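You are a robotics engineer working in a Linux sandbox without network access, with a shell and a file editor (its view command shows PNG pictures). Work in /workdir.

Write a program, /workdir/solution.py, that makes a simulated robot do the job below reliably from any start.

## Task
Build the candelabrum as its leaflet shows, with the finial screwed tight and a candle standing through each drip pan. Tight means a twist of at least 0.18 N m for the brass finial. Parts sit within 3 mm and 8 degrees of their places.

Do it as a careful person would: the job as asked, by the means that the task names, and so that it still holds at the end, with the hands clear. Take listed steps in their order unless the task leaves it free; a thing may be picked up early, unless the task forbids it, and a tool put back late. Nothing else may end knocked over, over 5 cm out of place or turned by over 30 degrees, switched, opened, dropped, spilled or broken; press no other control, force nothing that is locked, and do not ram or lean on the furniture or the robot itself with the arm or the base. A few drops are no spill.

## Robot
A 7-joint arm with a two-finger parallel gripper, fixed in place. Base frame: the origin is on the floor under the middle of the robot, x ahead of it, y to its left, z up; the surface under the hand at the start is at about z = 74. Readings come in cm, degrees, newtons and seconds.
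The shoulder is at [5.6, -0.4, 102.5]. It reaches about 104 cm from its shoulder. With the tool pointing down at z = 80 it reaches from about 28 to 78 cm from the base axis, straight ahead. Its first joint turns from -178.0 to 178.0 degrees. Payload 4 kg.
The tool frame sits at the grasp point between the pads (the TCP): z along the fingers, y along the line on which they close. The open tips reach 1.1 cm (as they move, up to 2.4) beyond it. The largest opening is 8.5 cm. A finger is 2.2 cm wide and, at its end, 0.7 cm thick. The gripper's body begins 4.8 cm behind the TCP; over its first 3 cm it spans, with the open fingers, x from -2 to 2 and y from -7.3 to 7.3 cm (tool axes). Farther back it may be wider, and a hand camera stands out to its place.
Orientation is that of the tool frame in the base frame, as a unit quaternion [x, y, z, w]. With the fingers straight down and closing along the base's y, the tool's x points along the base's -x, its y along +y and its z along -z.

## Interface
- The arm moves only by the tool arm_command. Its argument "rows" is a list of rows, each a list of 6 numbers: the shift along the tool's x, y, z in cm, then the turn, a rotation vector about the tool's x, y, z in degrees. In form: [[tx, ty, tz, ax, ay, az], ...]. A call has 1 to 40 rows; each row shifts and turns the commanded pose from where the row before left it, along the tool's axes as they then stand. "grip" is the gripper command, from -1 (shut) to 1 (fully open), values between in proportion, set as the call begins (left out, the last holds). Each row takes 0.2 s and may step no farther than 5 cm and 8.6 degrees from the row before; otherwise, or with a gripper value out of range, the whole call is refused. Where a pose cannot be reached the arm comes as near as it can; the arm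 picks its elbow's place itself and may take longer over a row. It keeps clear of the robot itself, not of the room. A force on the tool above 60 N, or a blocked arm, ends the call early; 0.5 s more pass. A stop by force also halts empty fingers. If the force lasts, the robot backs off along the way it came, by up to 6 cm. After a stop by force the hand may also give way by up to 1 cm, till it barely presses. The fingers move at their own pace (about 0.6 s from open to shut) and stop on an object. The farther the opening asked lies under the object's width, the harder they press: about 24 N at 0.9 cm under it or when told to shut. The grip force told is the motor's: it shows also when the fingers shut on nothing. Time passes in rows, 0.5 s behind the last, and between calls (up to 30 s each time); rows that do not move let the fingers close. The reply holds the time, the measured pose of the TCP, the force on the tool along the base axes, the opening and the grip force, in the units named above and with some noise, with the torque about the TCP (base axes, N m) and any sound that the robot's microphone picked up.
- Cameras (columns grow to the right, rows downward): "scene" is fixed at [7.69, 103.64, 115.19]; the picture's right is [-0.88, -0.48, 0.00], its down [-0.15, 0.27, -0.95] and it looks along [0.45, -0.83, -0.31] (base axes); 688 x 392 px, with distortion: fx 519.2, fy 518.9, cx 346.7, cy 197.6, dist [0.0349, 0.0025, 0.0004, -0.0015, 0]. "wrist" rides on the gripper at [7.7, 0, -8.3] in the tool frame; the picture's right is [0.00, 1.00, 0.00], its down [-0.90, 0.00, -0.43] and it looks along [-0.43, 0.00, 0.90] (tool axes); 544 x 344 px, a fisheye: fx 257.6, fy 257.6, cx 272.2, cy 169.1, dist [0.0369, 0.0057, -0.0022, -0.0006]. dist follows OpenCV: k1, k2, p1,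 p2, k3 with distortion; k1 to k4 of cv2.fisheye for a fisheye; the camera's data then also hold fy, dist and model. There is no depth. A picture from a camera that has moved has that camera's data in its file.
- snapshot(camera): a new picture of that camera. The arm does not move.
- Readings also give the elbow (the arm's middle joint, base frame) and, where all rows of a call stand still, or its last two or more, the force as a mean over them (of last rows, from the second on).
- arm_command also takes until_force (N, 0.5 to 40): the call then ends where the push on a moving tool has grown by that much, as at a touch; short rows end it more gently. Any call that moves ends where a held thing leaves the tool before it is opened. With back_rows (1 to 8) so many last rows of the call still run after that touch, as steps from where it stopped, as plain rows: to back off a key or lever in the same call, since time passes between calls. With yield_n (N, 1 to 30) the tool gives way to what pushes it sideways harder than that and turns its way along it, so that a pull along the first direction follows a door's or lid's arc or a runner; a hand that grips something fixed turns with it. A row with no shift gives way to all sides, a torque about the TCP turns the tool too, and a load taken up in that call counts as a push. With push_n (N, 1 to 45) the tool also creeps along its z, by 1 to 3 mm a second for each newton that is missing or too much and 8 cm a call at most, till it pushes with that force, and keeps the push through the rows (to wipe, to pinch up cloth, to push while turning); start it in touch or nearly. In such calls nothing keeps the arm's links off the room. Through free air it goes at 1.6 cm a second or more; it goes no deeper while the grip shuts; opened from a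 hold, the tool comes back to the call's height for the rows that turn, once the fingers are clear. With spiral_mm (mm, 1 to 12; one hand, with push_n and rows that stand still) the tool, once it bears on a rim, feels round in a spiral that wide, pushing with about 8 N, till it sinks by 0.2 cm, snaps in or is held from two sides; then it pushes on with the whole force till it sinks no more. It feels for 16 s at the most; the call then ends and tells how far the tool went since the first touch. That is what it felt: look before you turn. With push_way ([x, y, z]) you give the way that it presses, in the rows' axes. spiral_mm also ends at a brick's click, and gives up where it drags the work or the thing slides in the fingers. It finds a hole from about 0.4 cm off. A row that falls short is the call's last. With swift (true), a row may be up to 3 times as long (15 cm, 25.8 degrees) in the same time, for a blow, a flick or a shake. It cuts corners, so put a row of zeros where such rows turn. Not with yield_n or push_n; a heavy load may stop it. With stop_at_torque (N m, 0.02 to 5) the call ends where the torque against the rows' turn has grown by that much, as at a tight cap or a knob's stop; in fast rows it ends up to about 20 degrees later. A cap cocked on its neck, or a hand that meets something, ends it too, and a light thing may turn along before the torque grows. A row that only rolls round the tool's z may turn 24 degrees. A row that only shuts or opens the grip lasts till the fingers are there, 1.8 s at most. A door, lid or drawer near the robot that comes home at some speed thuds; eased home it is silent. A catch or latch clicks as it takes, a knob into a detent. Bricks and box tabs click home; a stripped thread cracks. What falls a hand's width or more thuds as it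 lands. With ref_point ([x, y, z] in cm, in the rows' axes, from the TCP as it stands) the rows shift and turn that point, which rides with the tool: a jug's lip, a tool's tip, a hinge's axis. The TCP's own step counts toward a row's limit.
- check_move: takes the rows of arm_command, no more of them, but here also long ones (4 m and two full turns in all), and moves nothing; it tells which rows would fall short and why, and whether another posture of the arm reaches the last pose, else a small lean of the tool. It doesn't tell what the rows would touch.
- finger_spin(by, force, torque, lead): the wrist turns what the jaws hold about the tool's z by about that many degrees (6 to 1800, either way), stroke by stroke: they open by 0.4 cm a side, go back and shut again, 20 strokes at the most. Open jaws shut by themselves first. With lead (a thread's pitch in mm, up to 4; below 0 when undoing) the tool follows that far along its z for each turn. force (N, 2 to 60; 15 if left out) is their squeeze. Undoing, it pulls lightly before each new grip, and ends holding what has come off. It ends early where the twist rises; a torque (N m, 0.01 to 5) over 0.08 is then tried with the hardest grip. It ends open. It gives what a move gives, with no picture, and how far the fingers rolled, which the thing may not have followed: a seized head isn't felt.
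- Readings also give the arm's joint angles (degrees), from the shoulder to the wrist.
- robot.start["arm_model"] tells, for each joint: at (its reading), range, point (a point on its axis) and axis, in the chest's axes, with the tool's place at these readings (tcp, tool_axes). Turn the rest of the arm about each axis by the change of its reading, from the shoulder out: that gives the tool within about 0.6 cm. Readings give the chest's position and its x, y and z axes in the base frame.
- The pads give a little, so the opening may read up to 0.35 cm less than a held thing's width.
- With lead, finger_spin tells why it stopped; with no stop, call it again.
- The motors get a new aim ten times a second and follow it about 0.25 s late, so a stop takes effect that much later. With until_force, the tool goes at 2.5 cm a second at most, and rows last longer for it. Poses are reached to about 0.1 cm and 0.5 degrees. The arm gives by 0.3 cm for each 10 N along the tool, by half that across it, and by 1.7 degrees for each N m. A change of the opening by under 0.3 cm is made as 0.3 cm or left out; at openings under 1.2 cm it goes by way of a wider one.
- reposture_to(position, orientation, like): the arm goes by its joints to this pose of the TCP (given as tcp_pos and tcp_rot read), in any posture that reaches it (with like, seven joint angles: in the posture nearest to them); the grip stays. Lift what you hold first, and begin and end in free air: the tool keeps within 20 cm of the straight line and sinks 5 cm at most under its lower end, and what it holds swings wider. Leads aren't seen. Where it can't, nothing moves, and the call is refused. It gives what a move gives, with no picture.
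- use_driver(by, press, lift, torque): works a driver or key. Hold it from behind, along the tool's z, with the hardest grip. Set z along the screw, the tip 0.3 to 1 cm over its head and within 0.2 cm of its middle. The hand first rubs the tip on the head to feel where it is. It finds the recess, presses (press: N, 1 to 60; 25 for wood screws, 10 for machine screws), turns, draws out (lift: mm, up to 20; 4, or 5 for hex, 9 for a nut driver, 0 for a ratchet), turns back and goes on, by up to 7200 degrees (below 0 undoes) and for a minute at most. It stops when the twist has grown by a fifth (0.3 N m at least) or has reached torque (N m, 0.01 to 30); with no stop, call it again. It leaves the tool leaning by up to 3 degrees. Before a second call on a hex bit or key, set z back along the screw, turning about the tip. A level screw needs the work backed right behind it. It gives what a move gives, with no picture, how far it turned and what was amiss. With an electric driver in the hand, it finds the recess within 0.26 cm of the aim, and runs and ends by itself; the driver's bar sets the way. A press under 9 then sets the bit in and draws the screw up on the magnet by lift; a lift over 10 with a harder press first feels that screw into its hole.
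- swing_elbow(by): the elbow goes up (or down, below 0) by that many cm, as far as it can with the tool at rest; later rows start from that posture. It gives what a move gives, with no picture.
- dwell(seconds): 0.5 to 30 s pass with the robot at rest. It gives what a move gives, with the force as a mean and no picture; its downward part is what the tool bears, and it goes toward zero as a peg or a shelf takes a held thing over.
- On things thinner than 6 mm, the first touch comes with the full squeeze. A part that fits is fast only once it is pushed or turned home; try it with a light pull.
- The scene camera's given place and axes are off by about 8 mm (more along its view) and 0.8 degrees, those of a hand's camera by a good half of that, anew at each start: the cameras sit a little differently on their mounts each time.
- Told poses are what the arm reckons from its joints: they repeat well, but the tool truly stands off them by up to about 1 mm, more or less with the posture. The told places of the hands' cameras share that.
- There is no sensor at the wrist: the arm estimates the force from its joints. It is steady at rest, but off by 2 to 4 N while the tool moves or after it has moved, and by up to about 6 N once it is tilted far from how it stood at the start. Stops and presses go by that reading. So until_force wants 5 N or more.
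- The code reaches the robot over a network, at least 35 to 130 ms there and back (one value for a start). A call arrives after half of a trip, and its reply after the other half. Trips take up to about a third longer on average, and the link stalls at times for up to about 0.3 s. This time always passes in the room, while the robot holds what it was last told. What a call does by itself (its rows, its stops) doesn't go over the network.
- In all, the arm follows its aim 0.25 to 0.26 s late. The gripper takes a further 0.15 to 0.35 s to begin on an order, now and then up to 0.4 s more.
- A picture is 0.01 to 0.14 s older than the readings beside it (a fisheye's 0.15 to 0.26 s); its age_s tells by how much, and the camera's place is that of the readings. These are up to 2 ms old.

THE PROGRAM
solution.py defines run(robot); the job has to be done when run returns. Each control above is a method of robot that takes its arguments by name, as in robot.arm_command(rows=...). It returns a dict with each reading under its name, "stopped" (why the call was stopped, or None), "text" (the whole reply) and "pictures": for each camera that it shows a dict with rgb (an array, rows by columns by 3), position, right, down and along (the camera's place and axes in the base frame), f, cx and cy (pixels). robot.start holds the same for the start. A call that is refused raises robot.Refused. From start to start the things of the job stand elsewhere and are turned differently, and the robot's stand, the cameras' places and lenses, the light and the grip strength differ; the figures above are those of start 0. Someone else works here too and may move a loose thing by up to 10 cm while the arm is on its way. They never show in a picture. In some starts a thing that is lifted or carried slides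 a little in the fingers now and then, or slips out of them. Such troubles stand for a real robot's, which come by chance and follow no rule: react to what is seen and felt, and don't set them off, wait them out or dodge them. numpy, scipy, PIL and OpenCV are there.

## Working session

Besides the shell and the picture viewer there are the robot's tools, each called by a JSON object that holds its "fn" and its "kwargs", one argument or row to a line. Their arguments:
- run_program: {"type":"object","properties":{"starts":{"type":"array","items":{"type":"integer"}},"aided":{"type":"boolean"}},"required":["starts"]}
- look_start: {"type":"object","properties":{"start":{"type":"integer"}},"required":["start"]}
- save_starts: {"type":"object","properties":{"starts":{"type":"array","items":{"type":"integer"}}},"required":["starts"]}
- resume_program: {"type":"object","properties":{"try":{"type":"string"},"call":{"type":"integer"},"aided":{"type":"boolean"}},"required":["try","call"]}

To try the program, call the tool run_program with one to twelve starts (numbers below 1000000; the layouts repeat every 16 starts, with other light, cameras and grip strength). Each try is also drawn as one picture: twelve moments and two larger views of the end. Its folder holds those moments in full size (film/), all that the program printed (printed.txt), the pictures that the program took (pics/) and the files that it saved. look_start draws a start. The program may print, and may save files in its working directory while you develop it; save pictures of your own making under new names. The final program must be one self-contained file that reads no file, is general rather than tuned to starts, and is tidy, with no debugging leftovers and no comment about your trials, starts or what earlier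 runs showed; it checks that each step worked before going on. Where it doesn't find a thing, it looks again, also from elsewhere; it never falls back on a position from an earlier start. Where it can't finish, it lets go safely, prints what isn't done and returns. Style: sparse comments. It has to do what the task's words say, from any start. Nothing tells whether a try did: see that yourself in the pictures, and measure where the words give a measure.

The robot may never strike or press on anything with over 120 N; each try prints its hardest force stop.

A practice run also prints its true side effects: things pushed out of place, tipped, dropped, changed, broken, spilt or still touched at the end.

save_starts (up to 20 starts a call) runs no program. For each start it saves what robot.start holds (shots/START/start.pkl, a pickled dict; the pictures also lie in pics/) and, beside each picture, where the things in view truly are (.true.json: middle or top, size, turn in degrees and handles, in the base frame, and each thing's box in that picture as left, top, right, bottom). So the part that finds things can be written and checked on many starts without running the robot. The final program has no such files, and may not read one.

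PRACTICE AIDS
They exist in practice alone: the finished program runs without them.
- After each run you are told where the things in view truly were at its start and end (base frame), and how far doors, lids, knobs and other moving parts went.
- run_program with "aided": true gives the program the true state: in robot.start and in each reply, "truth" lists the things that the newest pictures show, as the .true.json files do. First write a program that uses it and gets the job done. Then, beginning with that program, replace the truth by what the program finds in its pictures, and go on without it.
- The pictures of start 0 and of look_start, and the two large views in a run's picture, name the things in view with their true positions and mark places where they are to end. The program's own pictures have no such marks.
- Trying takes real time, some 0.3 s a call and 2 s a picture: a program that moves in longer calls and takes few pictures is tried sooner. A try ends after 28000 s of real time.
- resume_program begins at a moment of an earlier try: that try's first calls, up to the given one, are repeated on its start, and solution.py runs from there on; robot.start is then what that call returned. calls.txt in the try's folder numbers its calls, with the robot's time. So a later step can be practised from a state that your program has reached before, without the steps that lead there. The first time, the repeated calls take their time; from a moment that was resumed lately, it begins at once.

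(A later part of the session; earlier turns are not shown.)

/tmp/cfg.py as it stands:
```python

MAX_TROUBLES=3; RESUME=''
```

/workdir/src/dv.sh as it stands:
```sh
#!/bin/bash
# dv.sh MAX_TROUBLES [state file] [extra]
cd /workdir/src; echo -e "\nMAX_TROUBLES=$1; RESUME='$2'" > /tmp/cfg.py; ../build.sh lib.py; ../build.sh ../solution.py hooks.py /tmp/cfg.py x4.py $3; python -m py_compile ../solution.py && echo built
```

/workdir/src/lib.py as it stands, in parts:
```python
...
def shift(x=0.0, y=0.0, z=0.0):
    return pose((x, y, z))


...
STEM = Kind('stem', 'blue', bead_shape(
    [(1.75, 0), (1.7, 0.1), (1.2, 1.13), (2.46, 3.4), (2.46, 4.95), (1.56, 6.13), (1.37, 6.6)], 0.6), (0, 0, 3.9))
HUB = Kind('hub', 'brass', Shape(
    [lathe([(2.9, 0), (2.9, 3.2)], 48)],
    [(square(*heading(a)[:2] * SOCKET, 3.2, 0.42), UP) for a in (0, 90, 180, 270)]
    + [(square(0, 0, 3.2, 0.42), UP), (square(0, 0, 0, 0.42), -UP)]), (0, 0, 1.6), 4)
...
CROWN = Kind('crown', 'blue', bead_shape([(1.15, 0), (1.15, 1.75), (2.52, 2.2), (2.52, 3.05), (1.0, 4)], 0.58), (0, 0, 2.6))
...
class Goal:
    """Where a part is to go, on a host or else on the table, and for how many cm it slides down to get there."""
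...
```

```bash
cd /workdir/src; cat p8_job.py
```

```text
# ---------------------------------------------------------------- deciding what to move

REGRASP = 11.0
PAN_SEAT = shift(CUP, 0, 3.1)


def parking(kind, attitude, spot):
    place = pose((spot - apply(attitude, kind.shape.middle)) * [1, 1, 0]) @ attitude
    return Goal(kind, raised(place, TABLE - apply(place, kind.hull)[:, 2].min()))


def parkings(thing, spot):
    """Ways to put a part down at a spot: upright or so that it turns over, on its side, and as it is turned now."""
    kind = thing.kind
    if kind is ARM:
        turning, lying = [turn(x=20), turn(x=-20)], ARM_SIDES
    else:
        turning = [np.eye(4)] * (kind is not CANDLE)
        lying = [turn(y=72) if kind is PAN else settled(kind, turn(y=90))]
    present = [pose(axes=thing.pose[:3, :3])] * (kind is ARM or 15 < thing.tilt < 165)
    return [[parking(kind, turn(z=yaw) @ attitude, spot) for attitude in attitudes
             for yaw in range(0, 360, 360 if attitude[2, 2] > 0.99 else 30)] for attitudes in (turning, lying, present)]


class Foresight(Stock):
    def from_base(self, thing):
        return np.linalg.norm((thing.centre - self.base.centre)[:2])

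    def choose(self, goals):
        """The next move towards filling the goals, which are all of one kind."""
        kind = goals[0].kind
        things = [thing for thing in self.things if thing.kind is kind]
        if not things or self.lacking(BASE):
            raise Trouble(f'the {(BASE if things else kind).name} was not found')
        urgent = self.threatened(goals) if kind is ARM else []
        plans = (self.cheapest([thing], goals) if thing.kind is kind else self.detour(self.planner(thing), thing, [])[1] for thing in urgent)
        plan = next(filter(None, plans), None) or self.cheapest(things, goals) or self.clearing(things)
        if not plan:
            raise Trouble(f'there is no way to grasp the {kind.name}')
        return plan

    def threatened(self, goals):
        """The loose parts that could hardly be taken up once the goals are filled."""
        later = [Thing(ARM, goal.place) for goal in goals]
        later += [Thing(PAN, arm.pose @ PAN_SEAT) for arm in [*later, *self.base.riders] if arm.kind is ARM]
        near = [thing for thing in self.things if thing.kind not in (*FIXTURES, CANDLE) and self.from_base(thing) < 25]
        plans = [self.planner(thing, later).best(thing) for thing in near]
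        return [thing for thing, plan in zip(near, plans) if not plan or plan.cost > 6]

    def clearing(self, things):
        """A plan that takes away a loose part next to one of the things."""
        near = [(np.linalg.norm(other.centre - thing.centre), other) for thing in things for other in self.others(thing)]
        plans = (self.detour(self.planner(other), other, [])[1] for distance, other in sorted(near, key=cost_of)
                 if distance < 12 and other.kind not in FIXTURES)
        return next(filter(None, plans), None)

    def cheapest(self, things, goals):
        """A plan for one of the things: first a better lie for any that needs one, else straight to a goal."""
        notes = {}
        planners = [self.planner(thing, notes=notes) for thing in things]
        plans = [[planner.best(thing, goal) for goal in goals] for thing, planner in zip(things, planners)]
        costs = np.array([[plan.cost if plan else 99 for plan in row] for row in plans])
        pairs = list(zip(*linear_sum_assignment(np.minimum(costs, REGRASP + costs / 50))))
        for i, j in pairs:
            if costs[i, j] > REGRASP:
                cost, plan = self.detour(planners[i], things[i], goals if costs[i].min() > REGRASP else [goals[j]])
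                if cost < costs[i, j]:
                    return plan
        direct = [plans[i][j] for i, j in pairs if plans[i][j]] or [plan for row in plans for plan in row if plan]
        return min(direct, key=lambda plan: plan.cost + min(self.from_base(plan.thing), 30) / 4, default=None)

    def detour(self, planner, thing, goals):
        """The best plan that puts a part down elsewhere, with its cost all the way to a goal."""
        kind = thing.kind
        if not planner.best(thing):
            return np.inf, None

        @functools.cache
        def lying_at(parked):
            return Thing(kind, parking(kind, settled(kind, parked.place), apply(parked.place, kind.shape.middle)).place)

        @functools.cache
        def onward(parked, last=False):
            plans = (planner.best(lying_at(parked), goal) for goal in (turning if last else goals or [None]))
            return min((plan.cost + (onward(plan.goal) + 2 if last else 0) for plan in plans if plan), default=np.inf)

        for spot in self.free_spots(planner, thing.centre):
            turning, lying, present = parkings(thing, spot)
            orders = (lying, turning, present) if kind is ARM else (turning, lying, present)
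            for last, targets in itertools.product((False, True), orders):
                plans = list(filter(None, (planner.best(thing, goal) for goal in targets)))
                options = [(plan.cost + onward(plan.goal, last) + 2, plan) for plan in plans[::1 + last]]
                if any(np.isfinite(cost) for cost, _ in options):
                    return min(options, key=cost_of)
        return np.inf, None


# ---------------------------------------------------------------- handling parts

class Job(Foresight):
    def holding(self):
        return abs(self.hand.opening - self.handle.width) < 0.6 and self.hand.reading['grasp_force'] > 8

    def refit_held(self, view):
        """Finds how the part sits in the fingers; it may have slid or swivelled between the pads."""
        kind, load, view.load = self.held.kind, view.load, None
        centre = apply(self.hold, self.handle.centre)
        slips = [(0, 0, 0)] + list(itertools.product((0, -0.6, 0.6), (0, 0.6, 1.2), (0, -12, 12, -25, 25, -40, 40)))
        best = None
        for k, (x, z, swivel) in enumerate(slips):
            twin = Thing(kind, view.tool @ shift(x, 0, z) @ spun(self.hold, (0, swivel, 0), centre))
            twin.allow([0.3, 0.1, 0.3, 1.5, 6, 2], view.tool[:3, :3], apply(twin.pose, self.handle.centre))
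            fit([twin], [view], self.things, (9, 6, 4, 2.5, 2))
            if kind is HUB:
                turn_hub(twin, [view])
                fit([twin], [view], self.things, (4, 2.5, 2))
            twin.quality = quality(twin)
            best = twin if best is None or twin.quality > best.quality else best
            if best.quality > (0.55 if k == 0 else 0.72):
                break
        view.load = load
        if best.quality > POOR:
            self.hold = inverse(view.tool) @ best.pose
            self.held.pose = load.pose = best.pose
        return best.quality

    def pick(self, plan):
        hand, thing = self.hand, plan.thing
        planned, others = thing.pose, self.others(thing)

        def grasp(back=0.0):
            return thing.pose @ inverse(plan.hold) @ shift(z=-back)

        self.travel([self.planner().above(grasp(plan.back), plan.opening), grasp(plan.back), grasp()])
        hand.grip(plan.opening)
        high = self.watch()
        refit(thing, [high], others, 0.2, (3, 2))
        self.go(grasp(plan.back))
        self.way_out = [grasp(plan.back)]
        self.go(grasp(5.0), 1.5)
        if refit(thing, [high, self.watch()], others, 0.3, (5, 3, 2)) < POOR or gap(planned, thing.pose)[0] > 1.5:
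            self.forget(thing)
            raise Trouble(f'the {thing.kind.name} does not lie as it seemed to', [thing.centre])
        self.go(grasp(3.5), 1.0)
        if hand.move(grasp(), 0.4, until_force=9) and gap(hand.tool, grasp())[0] > 0.35:
            self.forget(thing)
            raise Trouble(f'the fingers met something on their way to the {thing.kind.name}', [thing.centre])
        hand.grip(0)
        self.things, self.held, self.handle, self.hold = others, thing, plan.handle, inverse(hand.tool) @ thing.pose
        self.hold[1, 3] -= apply(self.hold, plan.handle.centre)[1]
        if not self.holding():
            self.held = None
            hand.grip(plan.opening)
            raise Trouble(f'the fingers missed the {thing.kind.name}', [thing.centre])
        self.way_out = lift_path(hand.tool, plan.lift, plan.back)[1:]
        self.withdraw()

    def aim(self, goal, height, near):
        """The tool pose that holds the part so high over its place, turned as little from near as its symmetry allows."""
        place = goal.place
        spin = bearing((inverse(place) @ near)[:3, 0])
        if goal.kind.fold:
            spin = round(spin * goal.kind.fold / 360) * 360 / goal.kind.fold
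        return raised(place @ turn(z=spin), height) @ inverse(self.hold)

    def height_over(self, goal):
        return (self.hand.tool @ self.hold)[2, 3] - goal.place[2, 3]

    def vantage(self, goal, near):
        """A pose beside the way in from which the camera sees past the part to its place."""
        if not goal.host:
            return self.aim(goal, 3, near)
        planner, opening = self.planner(), self.hand.opening
        entry = self.aim(goal, goal.slide + 1.8, near)
        mouth = goal.place[:3, 3] + UP * goal.slide * (goal.kind is not ARM)
        rim = np.vstack([circle(*mouth, 2.0, 8), circle(*mouth - 2 * UP, 2.0, 8)])
        options = [(9.0, entry)]
        for way in [0 * UP] + [out * heading(a) for out in (3, 5.5, 8) for a in range(0, 360, 30)]:
            tool = pose(way) @ entry
            view = self.view.moved_to(tool)
            unseen = ~view.lens.covers(view.project(rim), 25) | view.hidden(rim, [Thing(goal.kind, tool @ self.hold)])
            options.append((6 * unseen.mean() + np.linalg.norm(way) / 8 + np.linalg.norm(view.eye - mouth) / 10, tool))
        for _, tool in sorted(options, key=cost_of):
            high = planner.above(tool, opening, self.load)
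            if planner.space.along([high, tool, entry], opening, self.load[0]) > 0.8 and planner.reaches(high, tool, entry):
                return tool
        return entry

    def sight(self, goal):
        """Looks at the part in the fingers and at its place."""
        view = self.look()
        if self.refit_held(view) < POOR:
            raise Trouble(f'the {goal.kind.name} does not show in the fingers')
        leads = self.check([view])
        if leads:
            raise Trouble('something is no longer where it was', leads)
        if goal.host:
            refit(self.base, [view], self.others(self.base), 0.2, (4, 2.5, 2))
            self.base.quality = max(self.base.quality, GOOD)
        if goal.host not in (None, self.base):
            fit([goal.host.allow([0.1, 0.1, 0.05, 0.5, 0.5, 1.5])], [view], self.things, (3, 2))

    def settle(self, target):
        for _ in range(3):
            self.go(target, 1.0)
            distance, angle = gap(self.hand.tool, target)
            if distance < 0.035 and angle < 0.2:
                break

    def lower(self, goal, near):
        """Slides the part down till it bears on something."""
        hand = self.hand
        for height, pace in ((goal.slide - 3, 0.1), (0.6, 0.4), (-0.3, 0.08)):
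            for _ in range(2):
                if height > -0.3 and not 0.5 < height < self.height_over(goal):
                    break
                before = self.height_over(goal)
                stopped = hand.move(self.aim(goal, height, near), pace, until_force=7 if pace < 0.2 else 9)
                if not self.holding():
                    raise Trouble(f'the {goal.kind.name} left the fingers')
                if not stopped:
                    break
                if pace < 0.2 or before - self.height_over(goal) < 0.3:
                    return
                pace = 0.15

    def put(self, goal, near):
        planner, hand, hold = self.planner(), self.hand, self.hold
        vantage = self.vantage(goal, near)
        high = planner.above(vantage, hand.opening, self.load)
        self.travel([high, vantage, self.aim(goal, goal.slide, near), self.aim(goal, 0, near)])
        self.sight(goal)
        if gap(hold, self.hold)[0] > 1.2 or gap(hold, self.hold)[1] > 8:
            raise Trouble(f'the {goal.kind.name} has slid in the fingers')
        for attempt in range(3):
            vantage = self.vantage(goal, near)
            if gap(hand.tool, vantage)[0] > 1.5:
                self.go(vantage, 1.5)
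                self.sight(goal)
            self.go(self.aim(goal, goal.slide + 1.8, near), 1.0)
            self.settle(self.aim(goal, goal.slide + 0.4, near))
            self.way_out = [self.aim(goal, goal.slide + 1.8, near)]
            self.lower(goal, near)
            self.refit_held(self.look())
            if self.height_over(goal) < (goal.slide - 0.2 if goal.screwed else 0.3):
                return
            self.withdraw()
        raise Trouble(f'the {goal.kind.name} does not go home')

    def let_go(self):
        thing, hand = self.held, self.hand
        thing.pose = hand.tool @ self.hold
        hand.grip(self.handle.width + 1.2)
        self.held = None
        self.way_out = [hand.tool @ shift(z=-5)]
        return thing

    def seated(self, goal, views):
        """Whether the views show a part at the goal; if so it counts as built in from now on."""
        refit(self.base, views, self.others(self.base), 0.2, (3, 2))
        self.base.quality = max(self.base.quality, GOOD)
        part = Thing(goal.kind, goal.place).allow([0.3, 0.3, 0.3, 3, 3, 3])
        fit([part], views, self.things, (4, 2.5, 2))
        part.quality = quality(part)
        self.last_seat = part
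        off = np.linalg.norm(part.centre - apply(goal.place, goal.kind.anchor))
        if part.quality < 0.4 or off > (0.45 if goal.kind is ARM else 0.3) or part.tilt > 6:
            return False
        self.base.riders.append(part if goal.kind is ARM else Thing(goal.kind, goal.place))
        return True

    def screw(self):
        for _ in range(8):
            self.hand.do('finger_spin', by=1080, force=15, torque=0.27, lead=1.0)
            if 'twist' in self.hand.reading['text']:
                return

    def advance(self, goals):
        """Makes one move with one part."""
        if self.held:
            targets = [goal for goal in goals if goal.kind is self.held.kind and not self.handle.spare]
        else:
            plan = self.choose(goals)
            self.pick(plan)
            targets = [plan.goal]
        planner, kind = self.planner(), self.held.kind
        options = [(*planner.placing(goal, self.handle.width, self.hold, self.hand.joints), goal) for goal in targets]
        if all(np.isinf(cost) for cost, _, _ in options):
            targets = [goal for spot in self.free_spots(planner, self.held.centre) for goal in sum(parkings(self.held, spot), [])]
            options = [(*planner.placing(goal, self.handle.width, self.hold, self.hand.joints), goal) for goal in targets]
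        cost, near, goal = min(options, key=cost_of, default=(np.inf, None, None))
        if not np.isfinite(cost):
            raise Trouble(f'there is no place to put the {kind.name} down')
        self.put(goal, near)
        if goal.screwed:
            self.screw()
        thing = self.let_go()
        self.withdraw()
        view = self.look()
        if not goal.host and refit(thing, [view], self.things, 0.4) > GOOD:
            self.things.append(thing)
        elif not goal.host:
            self.take_stock([thing.centre])
        elif not self.seated(goal, [view]):
            raise Trouble(f'the {kind.name} does not sit right', [thing.centre])

    def recover(self, trouble, goals):
        leads = trouble.leads
        if self.held and not self.holding():
            leads.insert(0, self.hand.tool[:3, 3] * [1, 1, 0] + (TABLE + 2) * UP)
            self.held = None
        self.withdraw()
        for goal in goals:
            if self.lacking(goal.kind) and not self.lacking(BASE) and any(np.linalg.norm((lead - goal.place[:3, 3])[:2]) < 10 for lead in leads):
                self.seated(goal, self.views_of(apply(goal.place, goal.kind.anchor)))
        self.take_stock(leads)

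    def steps(self):
        base = self.base
        yield [Goal(STEM, shift(z=4.3), 15.1, base)]
        yield [Goal(HUB, shift(z=10.9), 8.5, base)]
        hub = next(rider for rider in base.riders if rider.kind is HUB)
        yield [Goal(ARM, turn(z=a) @ shift(SOCKET, 0, 3.2), PEG, hub) for a in (0, 90, 180, 270)]
        yield [Goal(CROWN, shift(z=14.1), 5.3, base)]
        yield [Goal(FINIAL, shift(z=18.1), 1.3, base)]
        arms = [rider for rider in base.riders if rider.kind is ARM]
        yield [Goal(PAN, PAN_SEAT, 0.7, arm) for arm in arms]
        yield [Goal(CANDLE, shift(CUP, 0, 1.4), 3.9, arm) for arm in arms]

    def filled(self, goal):
        return any(rider.kind is goal.kind and gap(rider.pose, goal.place)[0] < 1.2 for rider in self.base.riders)

    def open_goals(self):
        """What is left of the first step that is not done."""
        return next(filter(None, ([goal for goal in goals if not self.filled(goal)] for goals in self.steps())), [])

    def build(self):
        tries, trouble = collections.Counter(), Trouble('nothing has been seen yet')
        while trouble or self.open_goals():
            tries[len(self.base.riders)] += 1
            if tries[len(self.base.riders)] > 20:
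                raise trouble or Trouble('no move leads further')
            try:
                if trouble:
                    self.recover(trouble, self.open_goals())
                    trouble = None
                else:
                    self.advance(self.open_goals())
            except Trouble as setback:
                trouble = setback


def run(robot):
    job = Job(robot)
    try:
        job.build()
    except Trouble as trouble:
        print(f'Not finished: {trouble}.')
```

```bash
cd /workdir/src; cat hooks.py x4.py show.py shapefit.py lg.sh
```

```text
# ================================================================ DEV HOOKS
import pickle, time, copyreg, traceback, sys
np.set_printoptions(precision=2, suppress=True, linewidth=200)
KINDS = {k.name: k for k in (BASE, STEM, HUB, ARM, CROWN, FINIAL, PAN, CANDLE, RACK)}
DEV = dict(calls=0, views=[], log=None, robot=None, nview=0)
def log(*a):
    if DEV['log'] is None: DEV['log'] = open('log.txt', 'w', buffering=1)
    print('[%d|%.0f]' % (DEV['calls'], time.process_time()), *a, file=DEV['log'])
class _P(pickle.Pickler):
    def persistent_id(self, o):
        if isinstance(o, Kind): return ('kind', o.name)
        if isinstance(o, Shape):
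            for k in KINDS.values():
                if k.shape is o: return ('shape', k.name)
        if isinstance(o, Spy): return ('robot', '')
        if isinstance(o, Handle): return ('handle', next((k.name, h.index(o)) for k, h in HANDLES.items() if o in h))
        if isinstance(o, Edges): return ('none', '')
        if isinstance(o, View) and self.light: return ('view', o.path) if hasattr(o, 'path') else ('none', '')
        if type(o).__name__ in CLASSES and isinstance(o, type): return None
        if isinstance(o, type) and o.__name__ in CLASSES: return ('class', o.__name__)
CLASSES = ('Job', 'Workplace', 'Hand', 'Thing', 'Lens', 'View', 'Bench', 'Kinematics', 'Goal', 'Plan', 'Stock', 'Foresight')
class _U(pickle.Unpickler):
    def persistent_load(self, p):
        return {'kind': lambda: KINDS[p[1]], 'shape': lambda: KINDS[p[1]].shape, 'robot': lambda: DEV['robot'], 'none': lambda: None, 'view': lambda: undump(p[1])[0], 'handle': lambda: HANDLES[KINDS[p[1][0]]][p[1][1]], 'class': lambda: globals()[p[1]]}[p[0]]()
def dump(o, name, light=True):
    with open(name, 'wb') as f:
        p = _P(f); p.light = light; p.dump(o)
def undump(name):
    return _U(open(name, 'rb')).load()
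def _lens_state(self):
    return {k: v for k, v in self.__dict__.items() if k not in ('rays', 'masks')}
def _lens_set(self, s):
    self.__init__(dict(f=s['focal'][0], fy=s['focal'][1], cx=s['centre'][0], cy=s['centre'][1], dist=s['dist'], model='fisheye' if s['fisheye'] else '', rgb=np.zeros(tuple(s['size'][::-1]) + (1,), np.uint8)))
    self.error = s['error']
Lens.__getstate__, Lens.__setstate__ = _lens_state, _lens_set
View.__getstate__ = lambda self: {**self.__dict__, 'maps': {}}
Hand.__getstate__ = lambda self: {**self.__dict__, 'reading': {k: v for k, v in self.reading.items() if k != 'pictures'}}
class Spy:
    def __init__(self, robot):
        self.r, self.start, self.Refused = robot, robot.start, robot.Refused
    def __getattr__(self, name):
        def call(**a):
            try: r = getattr(self.r, name)(**a)
            except self.Refused as e:
                log('REFUSED', name, e); raise
            DEV['calls'] += 1
            if name == 'snapshot':
                DEV['truth'] = r.get('truth'); return r
            b = {k: (len(v) if k == 'rows' else v) for k, v in a.items() if k not in ('position', 'orientation', 'like')}
            if name != 'dwell' or a['seconds'] > 0.5:
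                log('   ', name[:6], b, 't%.0f' % r['time'], np.array(r['tcp_pos']), 'F', np.array(r['force']), 'M', np.array(r['wrist_torque']), 'o', r['opening'], 'g', r['grasp_force'], r['stopped'] or '',
                    '|'.join(l for l in r['text'].split('\n') if l.split(':')[0] not in ('time', 'tcp_pos', 'tcp_rot', 'force', 'wrist_torque', 'opening', 'grasp_force', 'joint angles', 'elbow', 'chest position', 'chest axes') and not l.startswith('joints allow'))[:400],
                    np.round(r['joint angles']) if name == 'reposture_to' else '')
            return r
        return call
def wrap(cls, name, show=None):
    f = getattr(cls, name)
    def g(self, *a, **k):
        if show is None: log('>', name, *[getattr(getattr(x, 'kind', None), 'name', '') for x in a])
        r = f(self, *a, **k)
        if show: show(self, r, *a, **k)
        return r
    setattr(cls, name, g)
def lean_of(T): return angle_between(T[:3, 2], -UP) * np.sign(T[2, 0] + 1e-6)
def describe(p):
    if p is None: return 'None'
    T = p.thing.pose @ inverse(p.hold)
    return ('SPARE ' if p.handle.spare else '') + '%s at %s tilt %.0f cost %.1f (pick lean %.0f roll %.0f, o%.1f, b%d) -> %s' % (p.thing.kind.name, p.thing.centre, p.thing.tilt, p.cost, lean_of(T), np.degrees(np.arcsin(T[2, 1])), p.opening - p.handle.width, p.back, 'GOAL' if p.goal.host else 'park %s tilt %.0f' % (p.goal.place[:3, 3], angle_between(p.goal.place[:3, 2], UP)))
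def flush_view(job):
    if DEV.get('view') is not None:
        v = DEV['view']
        dump((v, [(m.kind, m.pose) for m in job.members()] + ([(job.held.kind, v.load.pose)] if job.held and v.load else []), DEV.get('truth')), 'view_%03d.pkl' % DEV['nview'], light=False)
def _look(job, v):
    DEV['nview'] += 1; DEV['view'] = v; v.path = os.path.abspath('view_%03d.pkl' % DEV['nview']); log('  look', DEV['nview']); flush_view(job)
wrap(Workplace, 'look', _look)
def _refit(job, q, thing, *a, **k):
    log('  refit', thing.kind.name, 'q %.2f' % q, thing.pose[:3, 3], 'yaw %.1f tilt %.1f' % (bearing(thing.pose[:3, 0]), thing.tilt)); flush_view(job)
def _refit_held(job, q, view):
    log('  held q %.2f' % q, 'grip pt', apply(job.hold, job.handle.centre), 'axis', job.hold[:3, 2], 'x', job.hold[:3, 0], 'world', job.held.pose[:3, 3], 'tilt %.1f' % job.held.tilt); flush_view(job)
if 'DEVRUN' in globals():
    wrap(Job, 'plan', lambda job, p, *a: log('PLAN', describe(p)))
    wrap(Job, 'refit', _refit)
    wrap(Job, 'refit_held', _refit_held)
def checkpoint(job, *extra):
    log('CHECKPOINT', DEV['calls']); dump((job, extra), 'state_%d.pkl' % DEV['calls'])
def resume(robot, path):
    job, extra = undump(path); job.hand.reading = robot.start
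    for v in job.bench.views: v.lens, v.wood = job.hand.lens, job.hand.wood
    DEV['calls'] = int(path.split('_')[-1][:-4])
    return job, extra
def list_things(job):
    for t in job.things: log('  thing', t.kind.name, t.centre, 'tilt %.0f' % t.tilt, 'q %.2f' % getattr(t, 'quality', 0))
    log('  lens', job.hand.lens.error[:3, 3], rotation_between(np.eye(4), job.hand.lens.error))

# ---- dev run
def tr(thing):
    best = None
    for t in DEV.get('truth') or []:
        d = np.array(t.get('centre', [0, 0, 0])) - apply(thing.pose, thing.shape.middle)
        if thing.kind.name.split()[-1] in t['name'] and (best is None or np.linalg.norm(d) < np.linalg.norm(best)): best = d
    return '' if best is None else 'truth-mine %s' % best
def _after(cls, name, f):
    g0 = getattr(cls, name)
    def g(self, *a, **k):
        r = g0(self, *a, **k); f(self, r, *a, **k); return r
    setattr(cls, name, g)
def _before(cls, name, f):
    g0 = getattr(cls, name)
    def g(self, *a, **k):
        f(self, *a, **k); return g0(self, *a, **k)
    setattr(cls, name, g)
_after(Job, 'choose', lambda job, p, *a: log('PLAN', describe(p)))
_after(Job, 'refit_held', _refit_held)
_before(Job, 'advance', lambda job, goals: checkpoint(job))
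_before(Job, 'put', lambda job, goal, near: (log('PUT', goal.kind.name, goal.place[:3, 3], 'lean %.0f' % lean_of(near @ inverse(job.hold))), checkpoint(job)))
_before(Job, 'lower', lambda job, goal, near: log('LOWER h %.2f' % job.height_over(goal)))
_after(Job, 'lower', lambda job, r, goal, near: log('LOWERED h %.2f' % job.height_over(goal)))
_after(Job, 'sight', lambda job, r, goal: (log('  sight base', job.base.pose[:3, 3], 'yaw %.1f' % bearing(job.base.pose[:3, 0]), 'q %.2f' % quality(job.base), 'goal', goal.place[:3, 3]), flush_view(job)))
_after(Job, 'seated', lambda job, r, goal, views: (log('SEATED' if r else 'NOT SEATED', goal.kind.name, 'q %.2f' % job.last_seat.quality, 'off', job.last_seat.centre - apply(goal.place, goal.kind.anchor), 'tilt %.1f' % job.last_seat.tilt), flush_view(job)))
_after(Job, 'take_stock', lambda job, r, *a, **k: (log('STOCK lacking', [k.name for k in KIT if job.lacking(k)]), flush_view(job)))
_before(Job, 'survey', lambda job, o: log('SURVEY', o))
_after(Job, 'check', lambda job, r, views: r and log('  GONE', r))
_after(Job, 'pick', lambda job, r, p: log('PICKED moved', inverse(job.hold)[:3, 3] - inverse(p.hold)[:3, 3], 'open %.2f' % job.hand.opening))
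def _recover(job, trouble, goals):
    log('TROUBLE', trouble, trouble.leads)
    DEV['troubles'] = DEV.get('troubles', 0) + 1
    if DEV['troubles'] > MAX_TROUBLES: raise SystemExit
_before(Job, 'recover', _recover)
def run(robot):
    DEV['robot'] = spy = Spy(robot)
    try:
        if RESUME:
            job, _ = resume(spy, RESUME)
            job.view = job.hand.look()
            job.recover = lambda t, g: job.__dict__.pop('recover')
        else:
            job = Job(spy)
        job.build()
        log('DONE')
    except (Exception, SystemExit):
        log(traceback.format_exc())
    print('riders', len(job.base.riders), 'troubles', DEV.get('troubles', 0) - 1, 'cpu %.0f' % time.process_time())
import sys,importlib.util,numpy as np,cv2
sys.path.insert(0,'/workdir/src')
from mont import mont
src=open('/workdir/src/lib.py').read()+open('/workdir/src/hooks.py').read()
exec(compile(src,'lib','exec'))
exec(open('/workdir/src/dev.py').read().split('np.set_printoptions(precision=2,suppress=True,linewidth=160)')[1])
def getview(run,n):
    v,th,truth=undump(f'/workdir/runs/{run}/view_{n:03d}.pkl'); things=[Thing(k,p) for k,p in th]
    load=v.load; v.load=None
    return v,things,truth
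if __name__=='__main__':
    scale=float(sys.argv[1]); cols=int(sys.argv[2]); ims=[]; labels=[]
    for a in sys.argv[3:]:
        run,ns=a.split(':')
        for n in map(int,ns.split(',')):
            v,things,_=getview(run,n); ims.append(overlay(v,things,scale) if things else cv2.resize(v.rgb[:,:,::-1],None,fx=scale,fy=scale)); labels.append(f'{run}:{n}')
    mont(ims,cols,'/workdir/v/a.png',labels)
from t7 import *
def bind(shape, local):
    a, sp = shape.ends[:,0], shape.ends[:,1]-shape.ends[:,0]
    t = np.clip(((local[:,None]-a)*sp).sum(-1)/(sp*sp).sum(-1),0,1)
    d = np.linalg.norm(a+t[...,None]*sp-local[:,None],axis=-1); e=d.argmin(1)
    return e, t[np.arange(len(e)),e]
def shapefit(make, P, items, keys=None, rounds=3, prior=0.15, setup=lambda t: t.allow()):
    """items: (thing, views, others)"""
    keys=keys or list(P); P0=dict(P)
    for r in range(rounds):
        shape=make(P); dE=[(make({**P,k:P[k]+0.01}).ends-shape.ends)/0.01 for k in keys]
        N=np.eye(len(keys))/prior**2; b=np.array([P0[k]-P[k] for k in keys])/prior**2; qs=[]
        for thing,views,others in items:
            thing.shape=shape; setup(thing); qs+=fit([thing],views,others,(2.5,2))
            n=len(keys); H=np.zeros((n+6,n+6)); g=np.zeros(n+6)
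            fr=np.kron(np.eye(2),thing.leeway_axes); H[:6,:6]=fr@np.diag(1/thing.leeway**2)@fr.T
            for e in thing.matches:
                res=e.residuals(); own,_=e.slopes(thing.pivot); ei,t=bind(shape,e.local)
                J=np.stack([(own[:,:3]*((d[ei,0]*(1-t[:,None])+d[ei,1]*t[:,None])@thing.pose[:3,:3].T)).sum(1) for d in dE],1)
                J=np.c_[own,J]; w=e.weight*tukey(res,1.7)
                H+=J.T@(J*w[:,None]); g+=J.T@(w*res)
            S=H[6:,:6]@np.linalg.inv(H[:6,:6]); N+=H[6:,6:]-S@H[:6,6:]; b+=g[6:]-S@g[:6]
        d=np.linalg.solve(N,b); sd=np.sqrt(np.diag(np.linalg.inv(N)))
        for k,x in zip(keys,d): P[k]+=x
        print('round',r,'agree %.3f'%np.mean(qs),flush=True)
    print({k:(round(float(P[k]),2),round(float(s),3)) for k,s in zip(keys,sd)})
    return P
def items_of(kind, starts=range(16), far=33, nmax=5):
    items=[]
    for s in starts:
        views,truth=loadrun(s); lens,bench,known=undump(f'/tmp/s{s}.pkl'); views[0].lens.error=lens.error
        things=[Thing(k,p) for k,p,q in known if q>.5]
        for t in things:
            if t.kind is kind:
                vs=sorted([v for v in views if v.lens.covers(v.project(t.centre),25) and np.linalg.norm(v.eye-t.centre)<far],key=lambda v:np.linalg.norm(v.eye-t.centre))[:nmax]
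                if len(vs)>=2: items.append((t,vs,[o for o in things if o is not t and np.linalg.norm(o.centre-t.centre)<20]))
    return items
def arm(p):
    xs=[0.4,1.3,2.3,3.3,4.3,5.3,6.3,7.25,p['x8'],p['x9']]
    path=CubicSpline(np.linspace(0,1,10),[(x,0,p[f'z{i}']) if i<9 else (x,0,0.7) for i,x in enumerate(xs)])
    return Shape([lathe([(p['tip'],-p['peg']),(p['ph'],0.25-p['peg']),(p['ph'],0.01)],4),block((-p['hx'],-p['hy'],0),(p['hx'],p['hy'],p['hz'])),
        pipe(path(np.linspace(0,1,22)),p['pr']),lathe([(p['r0'],p['c0']),(p['r'],p['c1']),(p['r'],p['c2']),(p['ri'],p['c2']),(p['ri'],1.4)],at=shift(p['cup']))],crease=60)
if __name__=='__main__':
    P=dict(tip=.25,peg=2.25,ph=.4,hx=.55,hy=.55,hz=1.3,pr=.4,r0=.7,c0=.5,r=1.45,c1=1.05,c2=3.85,ri=1.15,cup=8.3,x8=7.95,x9=8.2,**{f'z{i}':z for i,z in enumerate([.7,.93,.6,-.2,-1.05,-1.45,-1.42,-1.0,-.2])})
    it=items_of(ARM,far=36); print(len(it))
    shapefit(arm,P,it,rounds=4)
    pickle.dump(P,open('/tmp/armP.pkl','wb'))
    ims=[overlay(v,[t],5,300) for t,vs,o in it[::5] for v in vs[:1]]
    mont(ims,5,'/workdir/v/a.png')
#!/bin/bash
# lg.sh RUN [pattern to drop]
grep -v "  look\|CHECKP\|LOWER h" /workdir/runs/$1/log.txt | awk '!/^\[[0-9|]*\]     (repost|arm_co)/ || /stopped|click|sound|thud|left the/' | sed -E 's/: the force on the tool changed by as much as was asked.*/ FORCE/; s/  +/ /g' | grep -v "${2:-XXXX}" | cut -c1-${W:-170}
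```

View /workdir/start0/pics/000_scene.png

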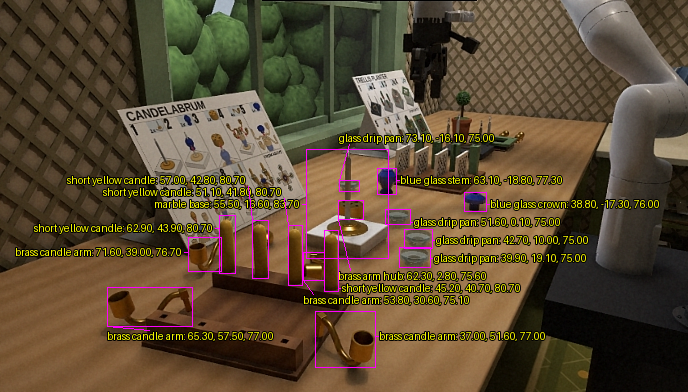

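```bash
cd /workdir/src; ls ../runs/012_start14 | grep -v view_ | head -40; W=200 ./lg.sh 012_start14 | tail -50; cat ../runs/012_start14/calls.txt | tail -5
```

```text
calls.txt
film
film.png
log.txt
pics
printed.txt
solution.py
state_107.pkl
state_122.pkl
state_140.pkl
state_154.pkl
state_173.pkl
state_187.pkl
state_205.pkl
state_219.pkl
state_253.pkl
state_268.pkl
state_308.pkl
state_43.pkl
state_56.pkl
state_73.pkl
state_87.pkl
[268|44] PUT crown [61.23 11.83 88.05] lean 0
[272|45] held q 0.62 grip pt [0.07 0.02 0.59] axis [ 0.01 0. -1. ] x [-0.25 -0.97 -0.01] world [59.67 14.42 95.96] tilt 1.0
[272|45] sight base [61.17 11.79 73.94] yaw -3.0 q 0.70 goal [61.15 11.83 88.04]
[279|45] arm_co {'rows': 12, 'until_force': 7} t474 [61.17 11.85 91.65] F [ 2. -1.2 0.4] M [0.2 0.26 0.28] o 5.14 g 23.2 stopped in row 10 FORCE
[279|45] LOWERED h 0.37
[281|49] held q 0.47 grip pt [0.12 0.02 0.56] axis [ 0.01 0. -1. ] x [-0.25 -0.97 -0.01] world [61.19 11.7 88.37] tilt 0.1
[285|49] held q 0.62 grip pt [0.08 0.02 0.58] axis [ 0.01 0. -1. ] x [-0.25 -0.97 -0.01] world [59.64 14.38 95.06] tilt 0.1
[285|49] sight base [61.16 11.76 73.95] yaw -2.9 q 0.70 goal [61.14 11.8 88.04]
[292|49] arm_co {'rows': 11, 'until_force': 7} t499 [61.13 11.79 91.61] F [ 0.6 -0.4 0. ] M [ 0.26 -0.01 0.18] o 5.14 g 23.1 stopped in row 10 FORCE
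[292|49] LOWERED h 0.34
[294|53] held q 0.47 grip pt [0.12 0.02 0.56] axis [ 0.02 0. -1. ] x [-0.25 -0.97 -0.01] world [61.17 11.68 88.36] tilt 0.3
[298|53] held q 0.62 grip pt [0.09 0.02 0.57] axis [ 0.01 0. -1. ] x [-0.25 -0.97 -0.01] world [59.67 14.36 95.02] tilt 0.3
[298|53] sight base [61.18 11.77 73.94] yaw -2.9 q 0.70 goal [61.16 11.81 88.04]
[305|53] arm_co {'rows': 13, 'until_force': 7} t525 [61.14 11.82 91.63] F [ 2.6 -2.7 0.6] M [0.31 0.08 0.19] o 5.14 g 23.0 stopped in row 13 FORCE
[305|53] LOWERED h 0.36
[307|57] held q 0.48 grip pt [0.12 0.02 0.56] axis [ 0.02 0. -1. ] x [-0.25 -0.97 -0.01] world [61.18 11.7 88.36] tilt 0.1
[308|57] TROUBLE the crown does not go home []
[308|57] STOCK lacking []
[308|57] PUT crown [61.16 11.81 88.04] lean 1
[312|57] held q 0.62 grip pt [0.08 0.02 0.58] axis [ 0.01 0.01 -1. ] x [-0.25 -0.97 -0.01] world [59.61 14.39 95.81] tilt 0.1
[312|58] sight base [61.16 11.74 73.95] yaw -2.9 q 0.69 goal [61.14 11.78 88.05]
[319|58] arm_co {'rows': 12, 'until_force': 7} t552 [61.14 11.82 91.62] F [ 0.7 -1.4 0.3] M [0.21 0.19 0.19] o 5.14 g 22.8 stopped in row 12 FORCE
[319|58] LOWERED h 0.35
[321|63] held q 0.47 grip pt [0.12 0.02 0.56] axis [ 0.02 0. -1. ] x [-0.25 -0.97 -0.01] world [61.18 11.69 88.34] tilt 0.2
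[325|63] held q 0.62 grip pt [0.08 0.02 0.58] axis [ 0.01 0.01 -1. ] x [-0.25 -0.97 -0.01] world [59.64 14.37 95.07] tilt 0.1
[325|64] sight base [61.15 11.78 73.95] yaw -2.9 q 0.69 goal [61.13 11.81 88.05]
[332|64] arm_co {'rows': 13, 'until_force': 7} t579 [61.14 11.83 91.63] F [ 1.2 -2.2 -0.5] M [0.18 0.03 0.15] o 5.14 g 22.9 stopped in row 12 FORCE
[332|64] LOWERED h 0.35
[334|67] held q 0.47 grip pt [0.11 0.02 0.57] axis [ 0.02 0.01 -1. ] x [-0.25 -0.97 -0.01] world [61.18 11.69 88.35] tilt 0.2
[338|67] held q 0.61 grip pt [0.09 0.02 0.57] axis [ 0.02 0.01 -1. ] x [-0.25 -0.97 -0.01] world [59.55 14.39 94.99] tilt 0.4
[338|67] sight base [61.15 11.77 73.94] yaw -3.0 q 0.72 goal [61.14 11.81 88.04]
[345|67] arm_co {'rows': 13, 'until_force': 7} t604 [61.14 11.83 91.63] F [ 2.6 -1.5 0.9] M [0.31 0.21 0.26] o 5.14 g 22.4 stopped in row 10 FORCE
[345|67] LOWERED h 0.37
[347|71] held q 0.48 grip pt [0.12 0.02 0.56] axis [ 0.02 0.01 -1. ] x [-0.25 -0.97 -0.01] world [61.18 11.73 88.35] tilt 0.3
[348|71] TROUBLE the crown does not go home []
[348|71] Traceback (most recent call last):
 File "solution.py", line 2170, in run
 job.build()
 ~~~~~~~~~^^
 File "solution.py", line 2015, in build
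 self.recover(trouble, self.open_goals())
 ~~~~~~~~~~~~^^^^^^^^^^^^^^^^^^^^^^^^^^^^
 File "solution.py", line 2142, in g
 f(self, *a, **k); return g0(self, *a, **k)
 ~^^^^^^^^^^^^^^^
 File "solution.py", line 2159, in _recover
 if DEV['troubles'] > MAX_TROUBLES: raise SystemExit
 ^^^^^^^^^^^^^^^^
SystemExit

344 601.5 s arm_command
345 604.2 s arm_command
346 605.3 s dwell
347 605.4 s snapshot
348 610.9 s arm_command
```

```bash
cd /workdir/src; python - <<'E'
import re
s=open('p8_job.py').read()
s=s.replace("Goal(STEM, shift(z=4.3), 15.1, base)","Goal(STEM, shift(z=4.4), 15.0, base)").replace("Goal(HUB, shift(z=10.9), 8.5, base)","Goal(HUB, shift(z=11.0), 8.4, base)").replace("Goal(CROWN, shift(z=14.1), 5.3, base)","Goal(CROWN, shift(z=14.25), 5.15, base)")
open('p8_job.py','w').write(s)
E
./dv.sh 4 /workdir/runs/012_start14/state_308.pkl
```

```text
built
```

{"fn": "resume_program", "kwargs": {
  "try": "012_start14",
  "call": 308,
  "aided": true
}}

```text
start 14: the program ran to its end; ended at 1349 s after 407 calls; force stops 0; side effects: gd candle2 is still touched; picture: runs/013_start14/film.png
truly, at the start (base frame, cm): marble base middle [61.2, 11.8, 83.7], turned -93.0 degrees; blue glass stem middle [42.7, 17.3, 77.3], turned 86.0 degrees; brass arm hub middle [58.7, -13.8, 75.6], turned -105.0 degrees; blue glass crown middle [46.0, 4.8, 76.0], turned 160.0 degrees; brass candle arm middle [50.6, 53.4, 75.5], turned -14.0 degrees; glass drip pan middle [65.8, -4.1, 75.0], turned 126.0 degrees; short yellow candle middle [52.2, 41.0, 80.7], turned -107.0 degrees; brass candle arm middle [63.0, 45.1, 77.5], turned 149.0 degrees; glass drip pan middle [56.7, -4.6, 75.0], turned -167.0 degrees; short yellow candle middle [57.9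, 39.3, 80.7], turned -107.0 degrees; brass candle arm middle [58.5, 28.2, 76.7], turned -78.0 degrees; glass drip pan middle [81.0, -21.8, 75.0], turned 134.0 degrees; short yellow candle middle [63.7, 37.6, 80.7], turned -107.0 degrees; brass candle arm middle [74.0, 20.0, 76.7], turned -75.0 degrees; glass drip pan middle [73.3, 5.8, 75.0], turned 140.0 degrees; short yellow candle middle [69.4, 35.9, 80.7], turned -107.0 degrees
truly, at the end (base frame, cm): marble base middle [61.1, 11.8, 83.7], turned -93.0 degrees; blue glass stem middle [61.1, 11.8, 81.7], turned 55.0 degrees; brass arm hub middle [61.2, 11.8, 86.6], turned -93.0 degrees; blue glass crown middle [61.1, 11.9, 90.2], turned -170.0 degrees; brass candle arm middle [54.7, 12.2, 88.7], turned 177.0 degrees; glass drip pan middle [60.7, 1.6, 91.9], turned 149.0 degrees; short yellow candle middle [52.2, 41.0, 80.7], turned -107.0 degrees; brass candle arm middle [61.5, 18.3, 88.7], turned 87.0 degrees; glass drip pan middle [51.0, 12.4, 91.9], turned -168.0 degrees; short yellow candle middle [57.9, 39.3, 80.7], turned -107.0 degrees; brass candle arm middle [60.9, 5.3, 88.7], turned -93.0 degrees; glass drip pan middle [71.4, 11.4, 91.9], turned 153.0 degrees; short yellow candle middle [61.6, 22.2, 100.0], turned -166.0 degrees; brass candle arm middle [67.7, 11.5, 88.7], turned -3.0 degrees; glass drip pan middle [61.7, 22.0, 91.9], turned 167.0 degrees; short yellow candle middle [69.4, 35.9, 80.7], turned -107.0 degrees
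riders 12 troubles 4 cpu 41
```

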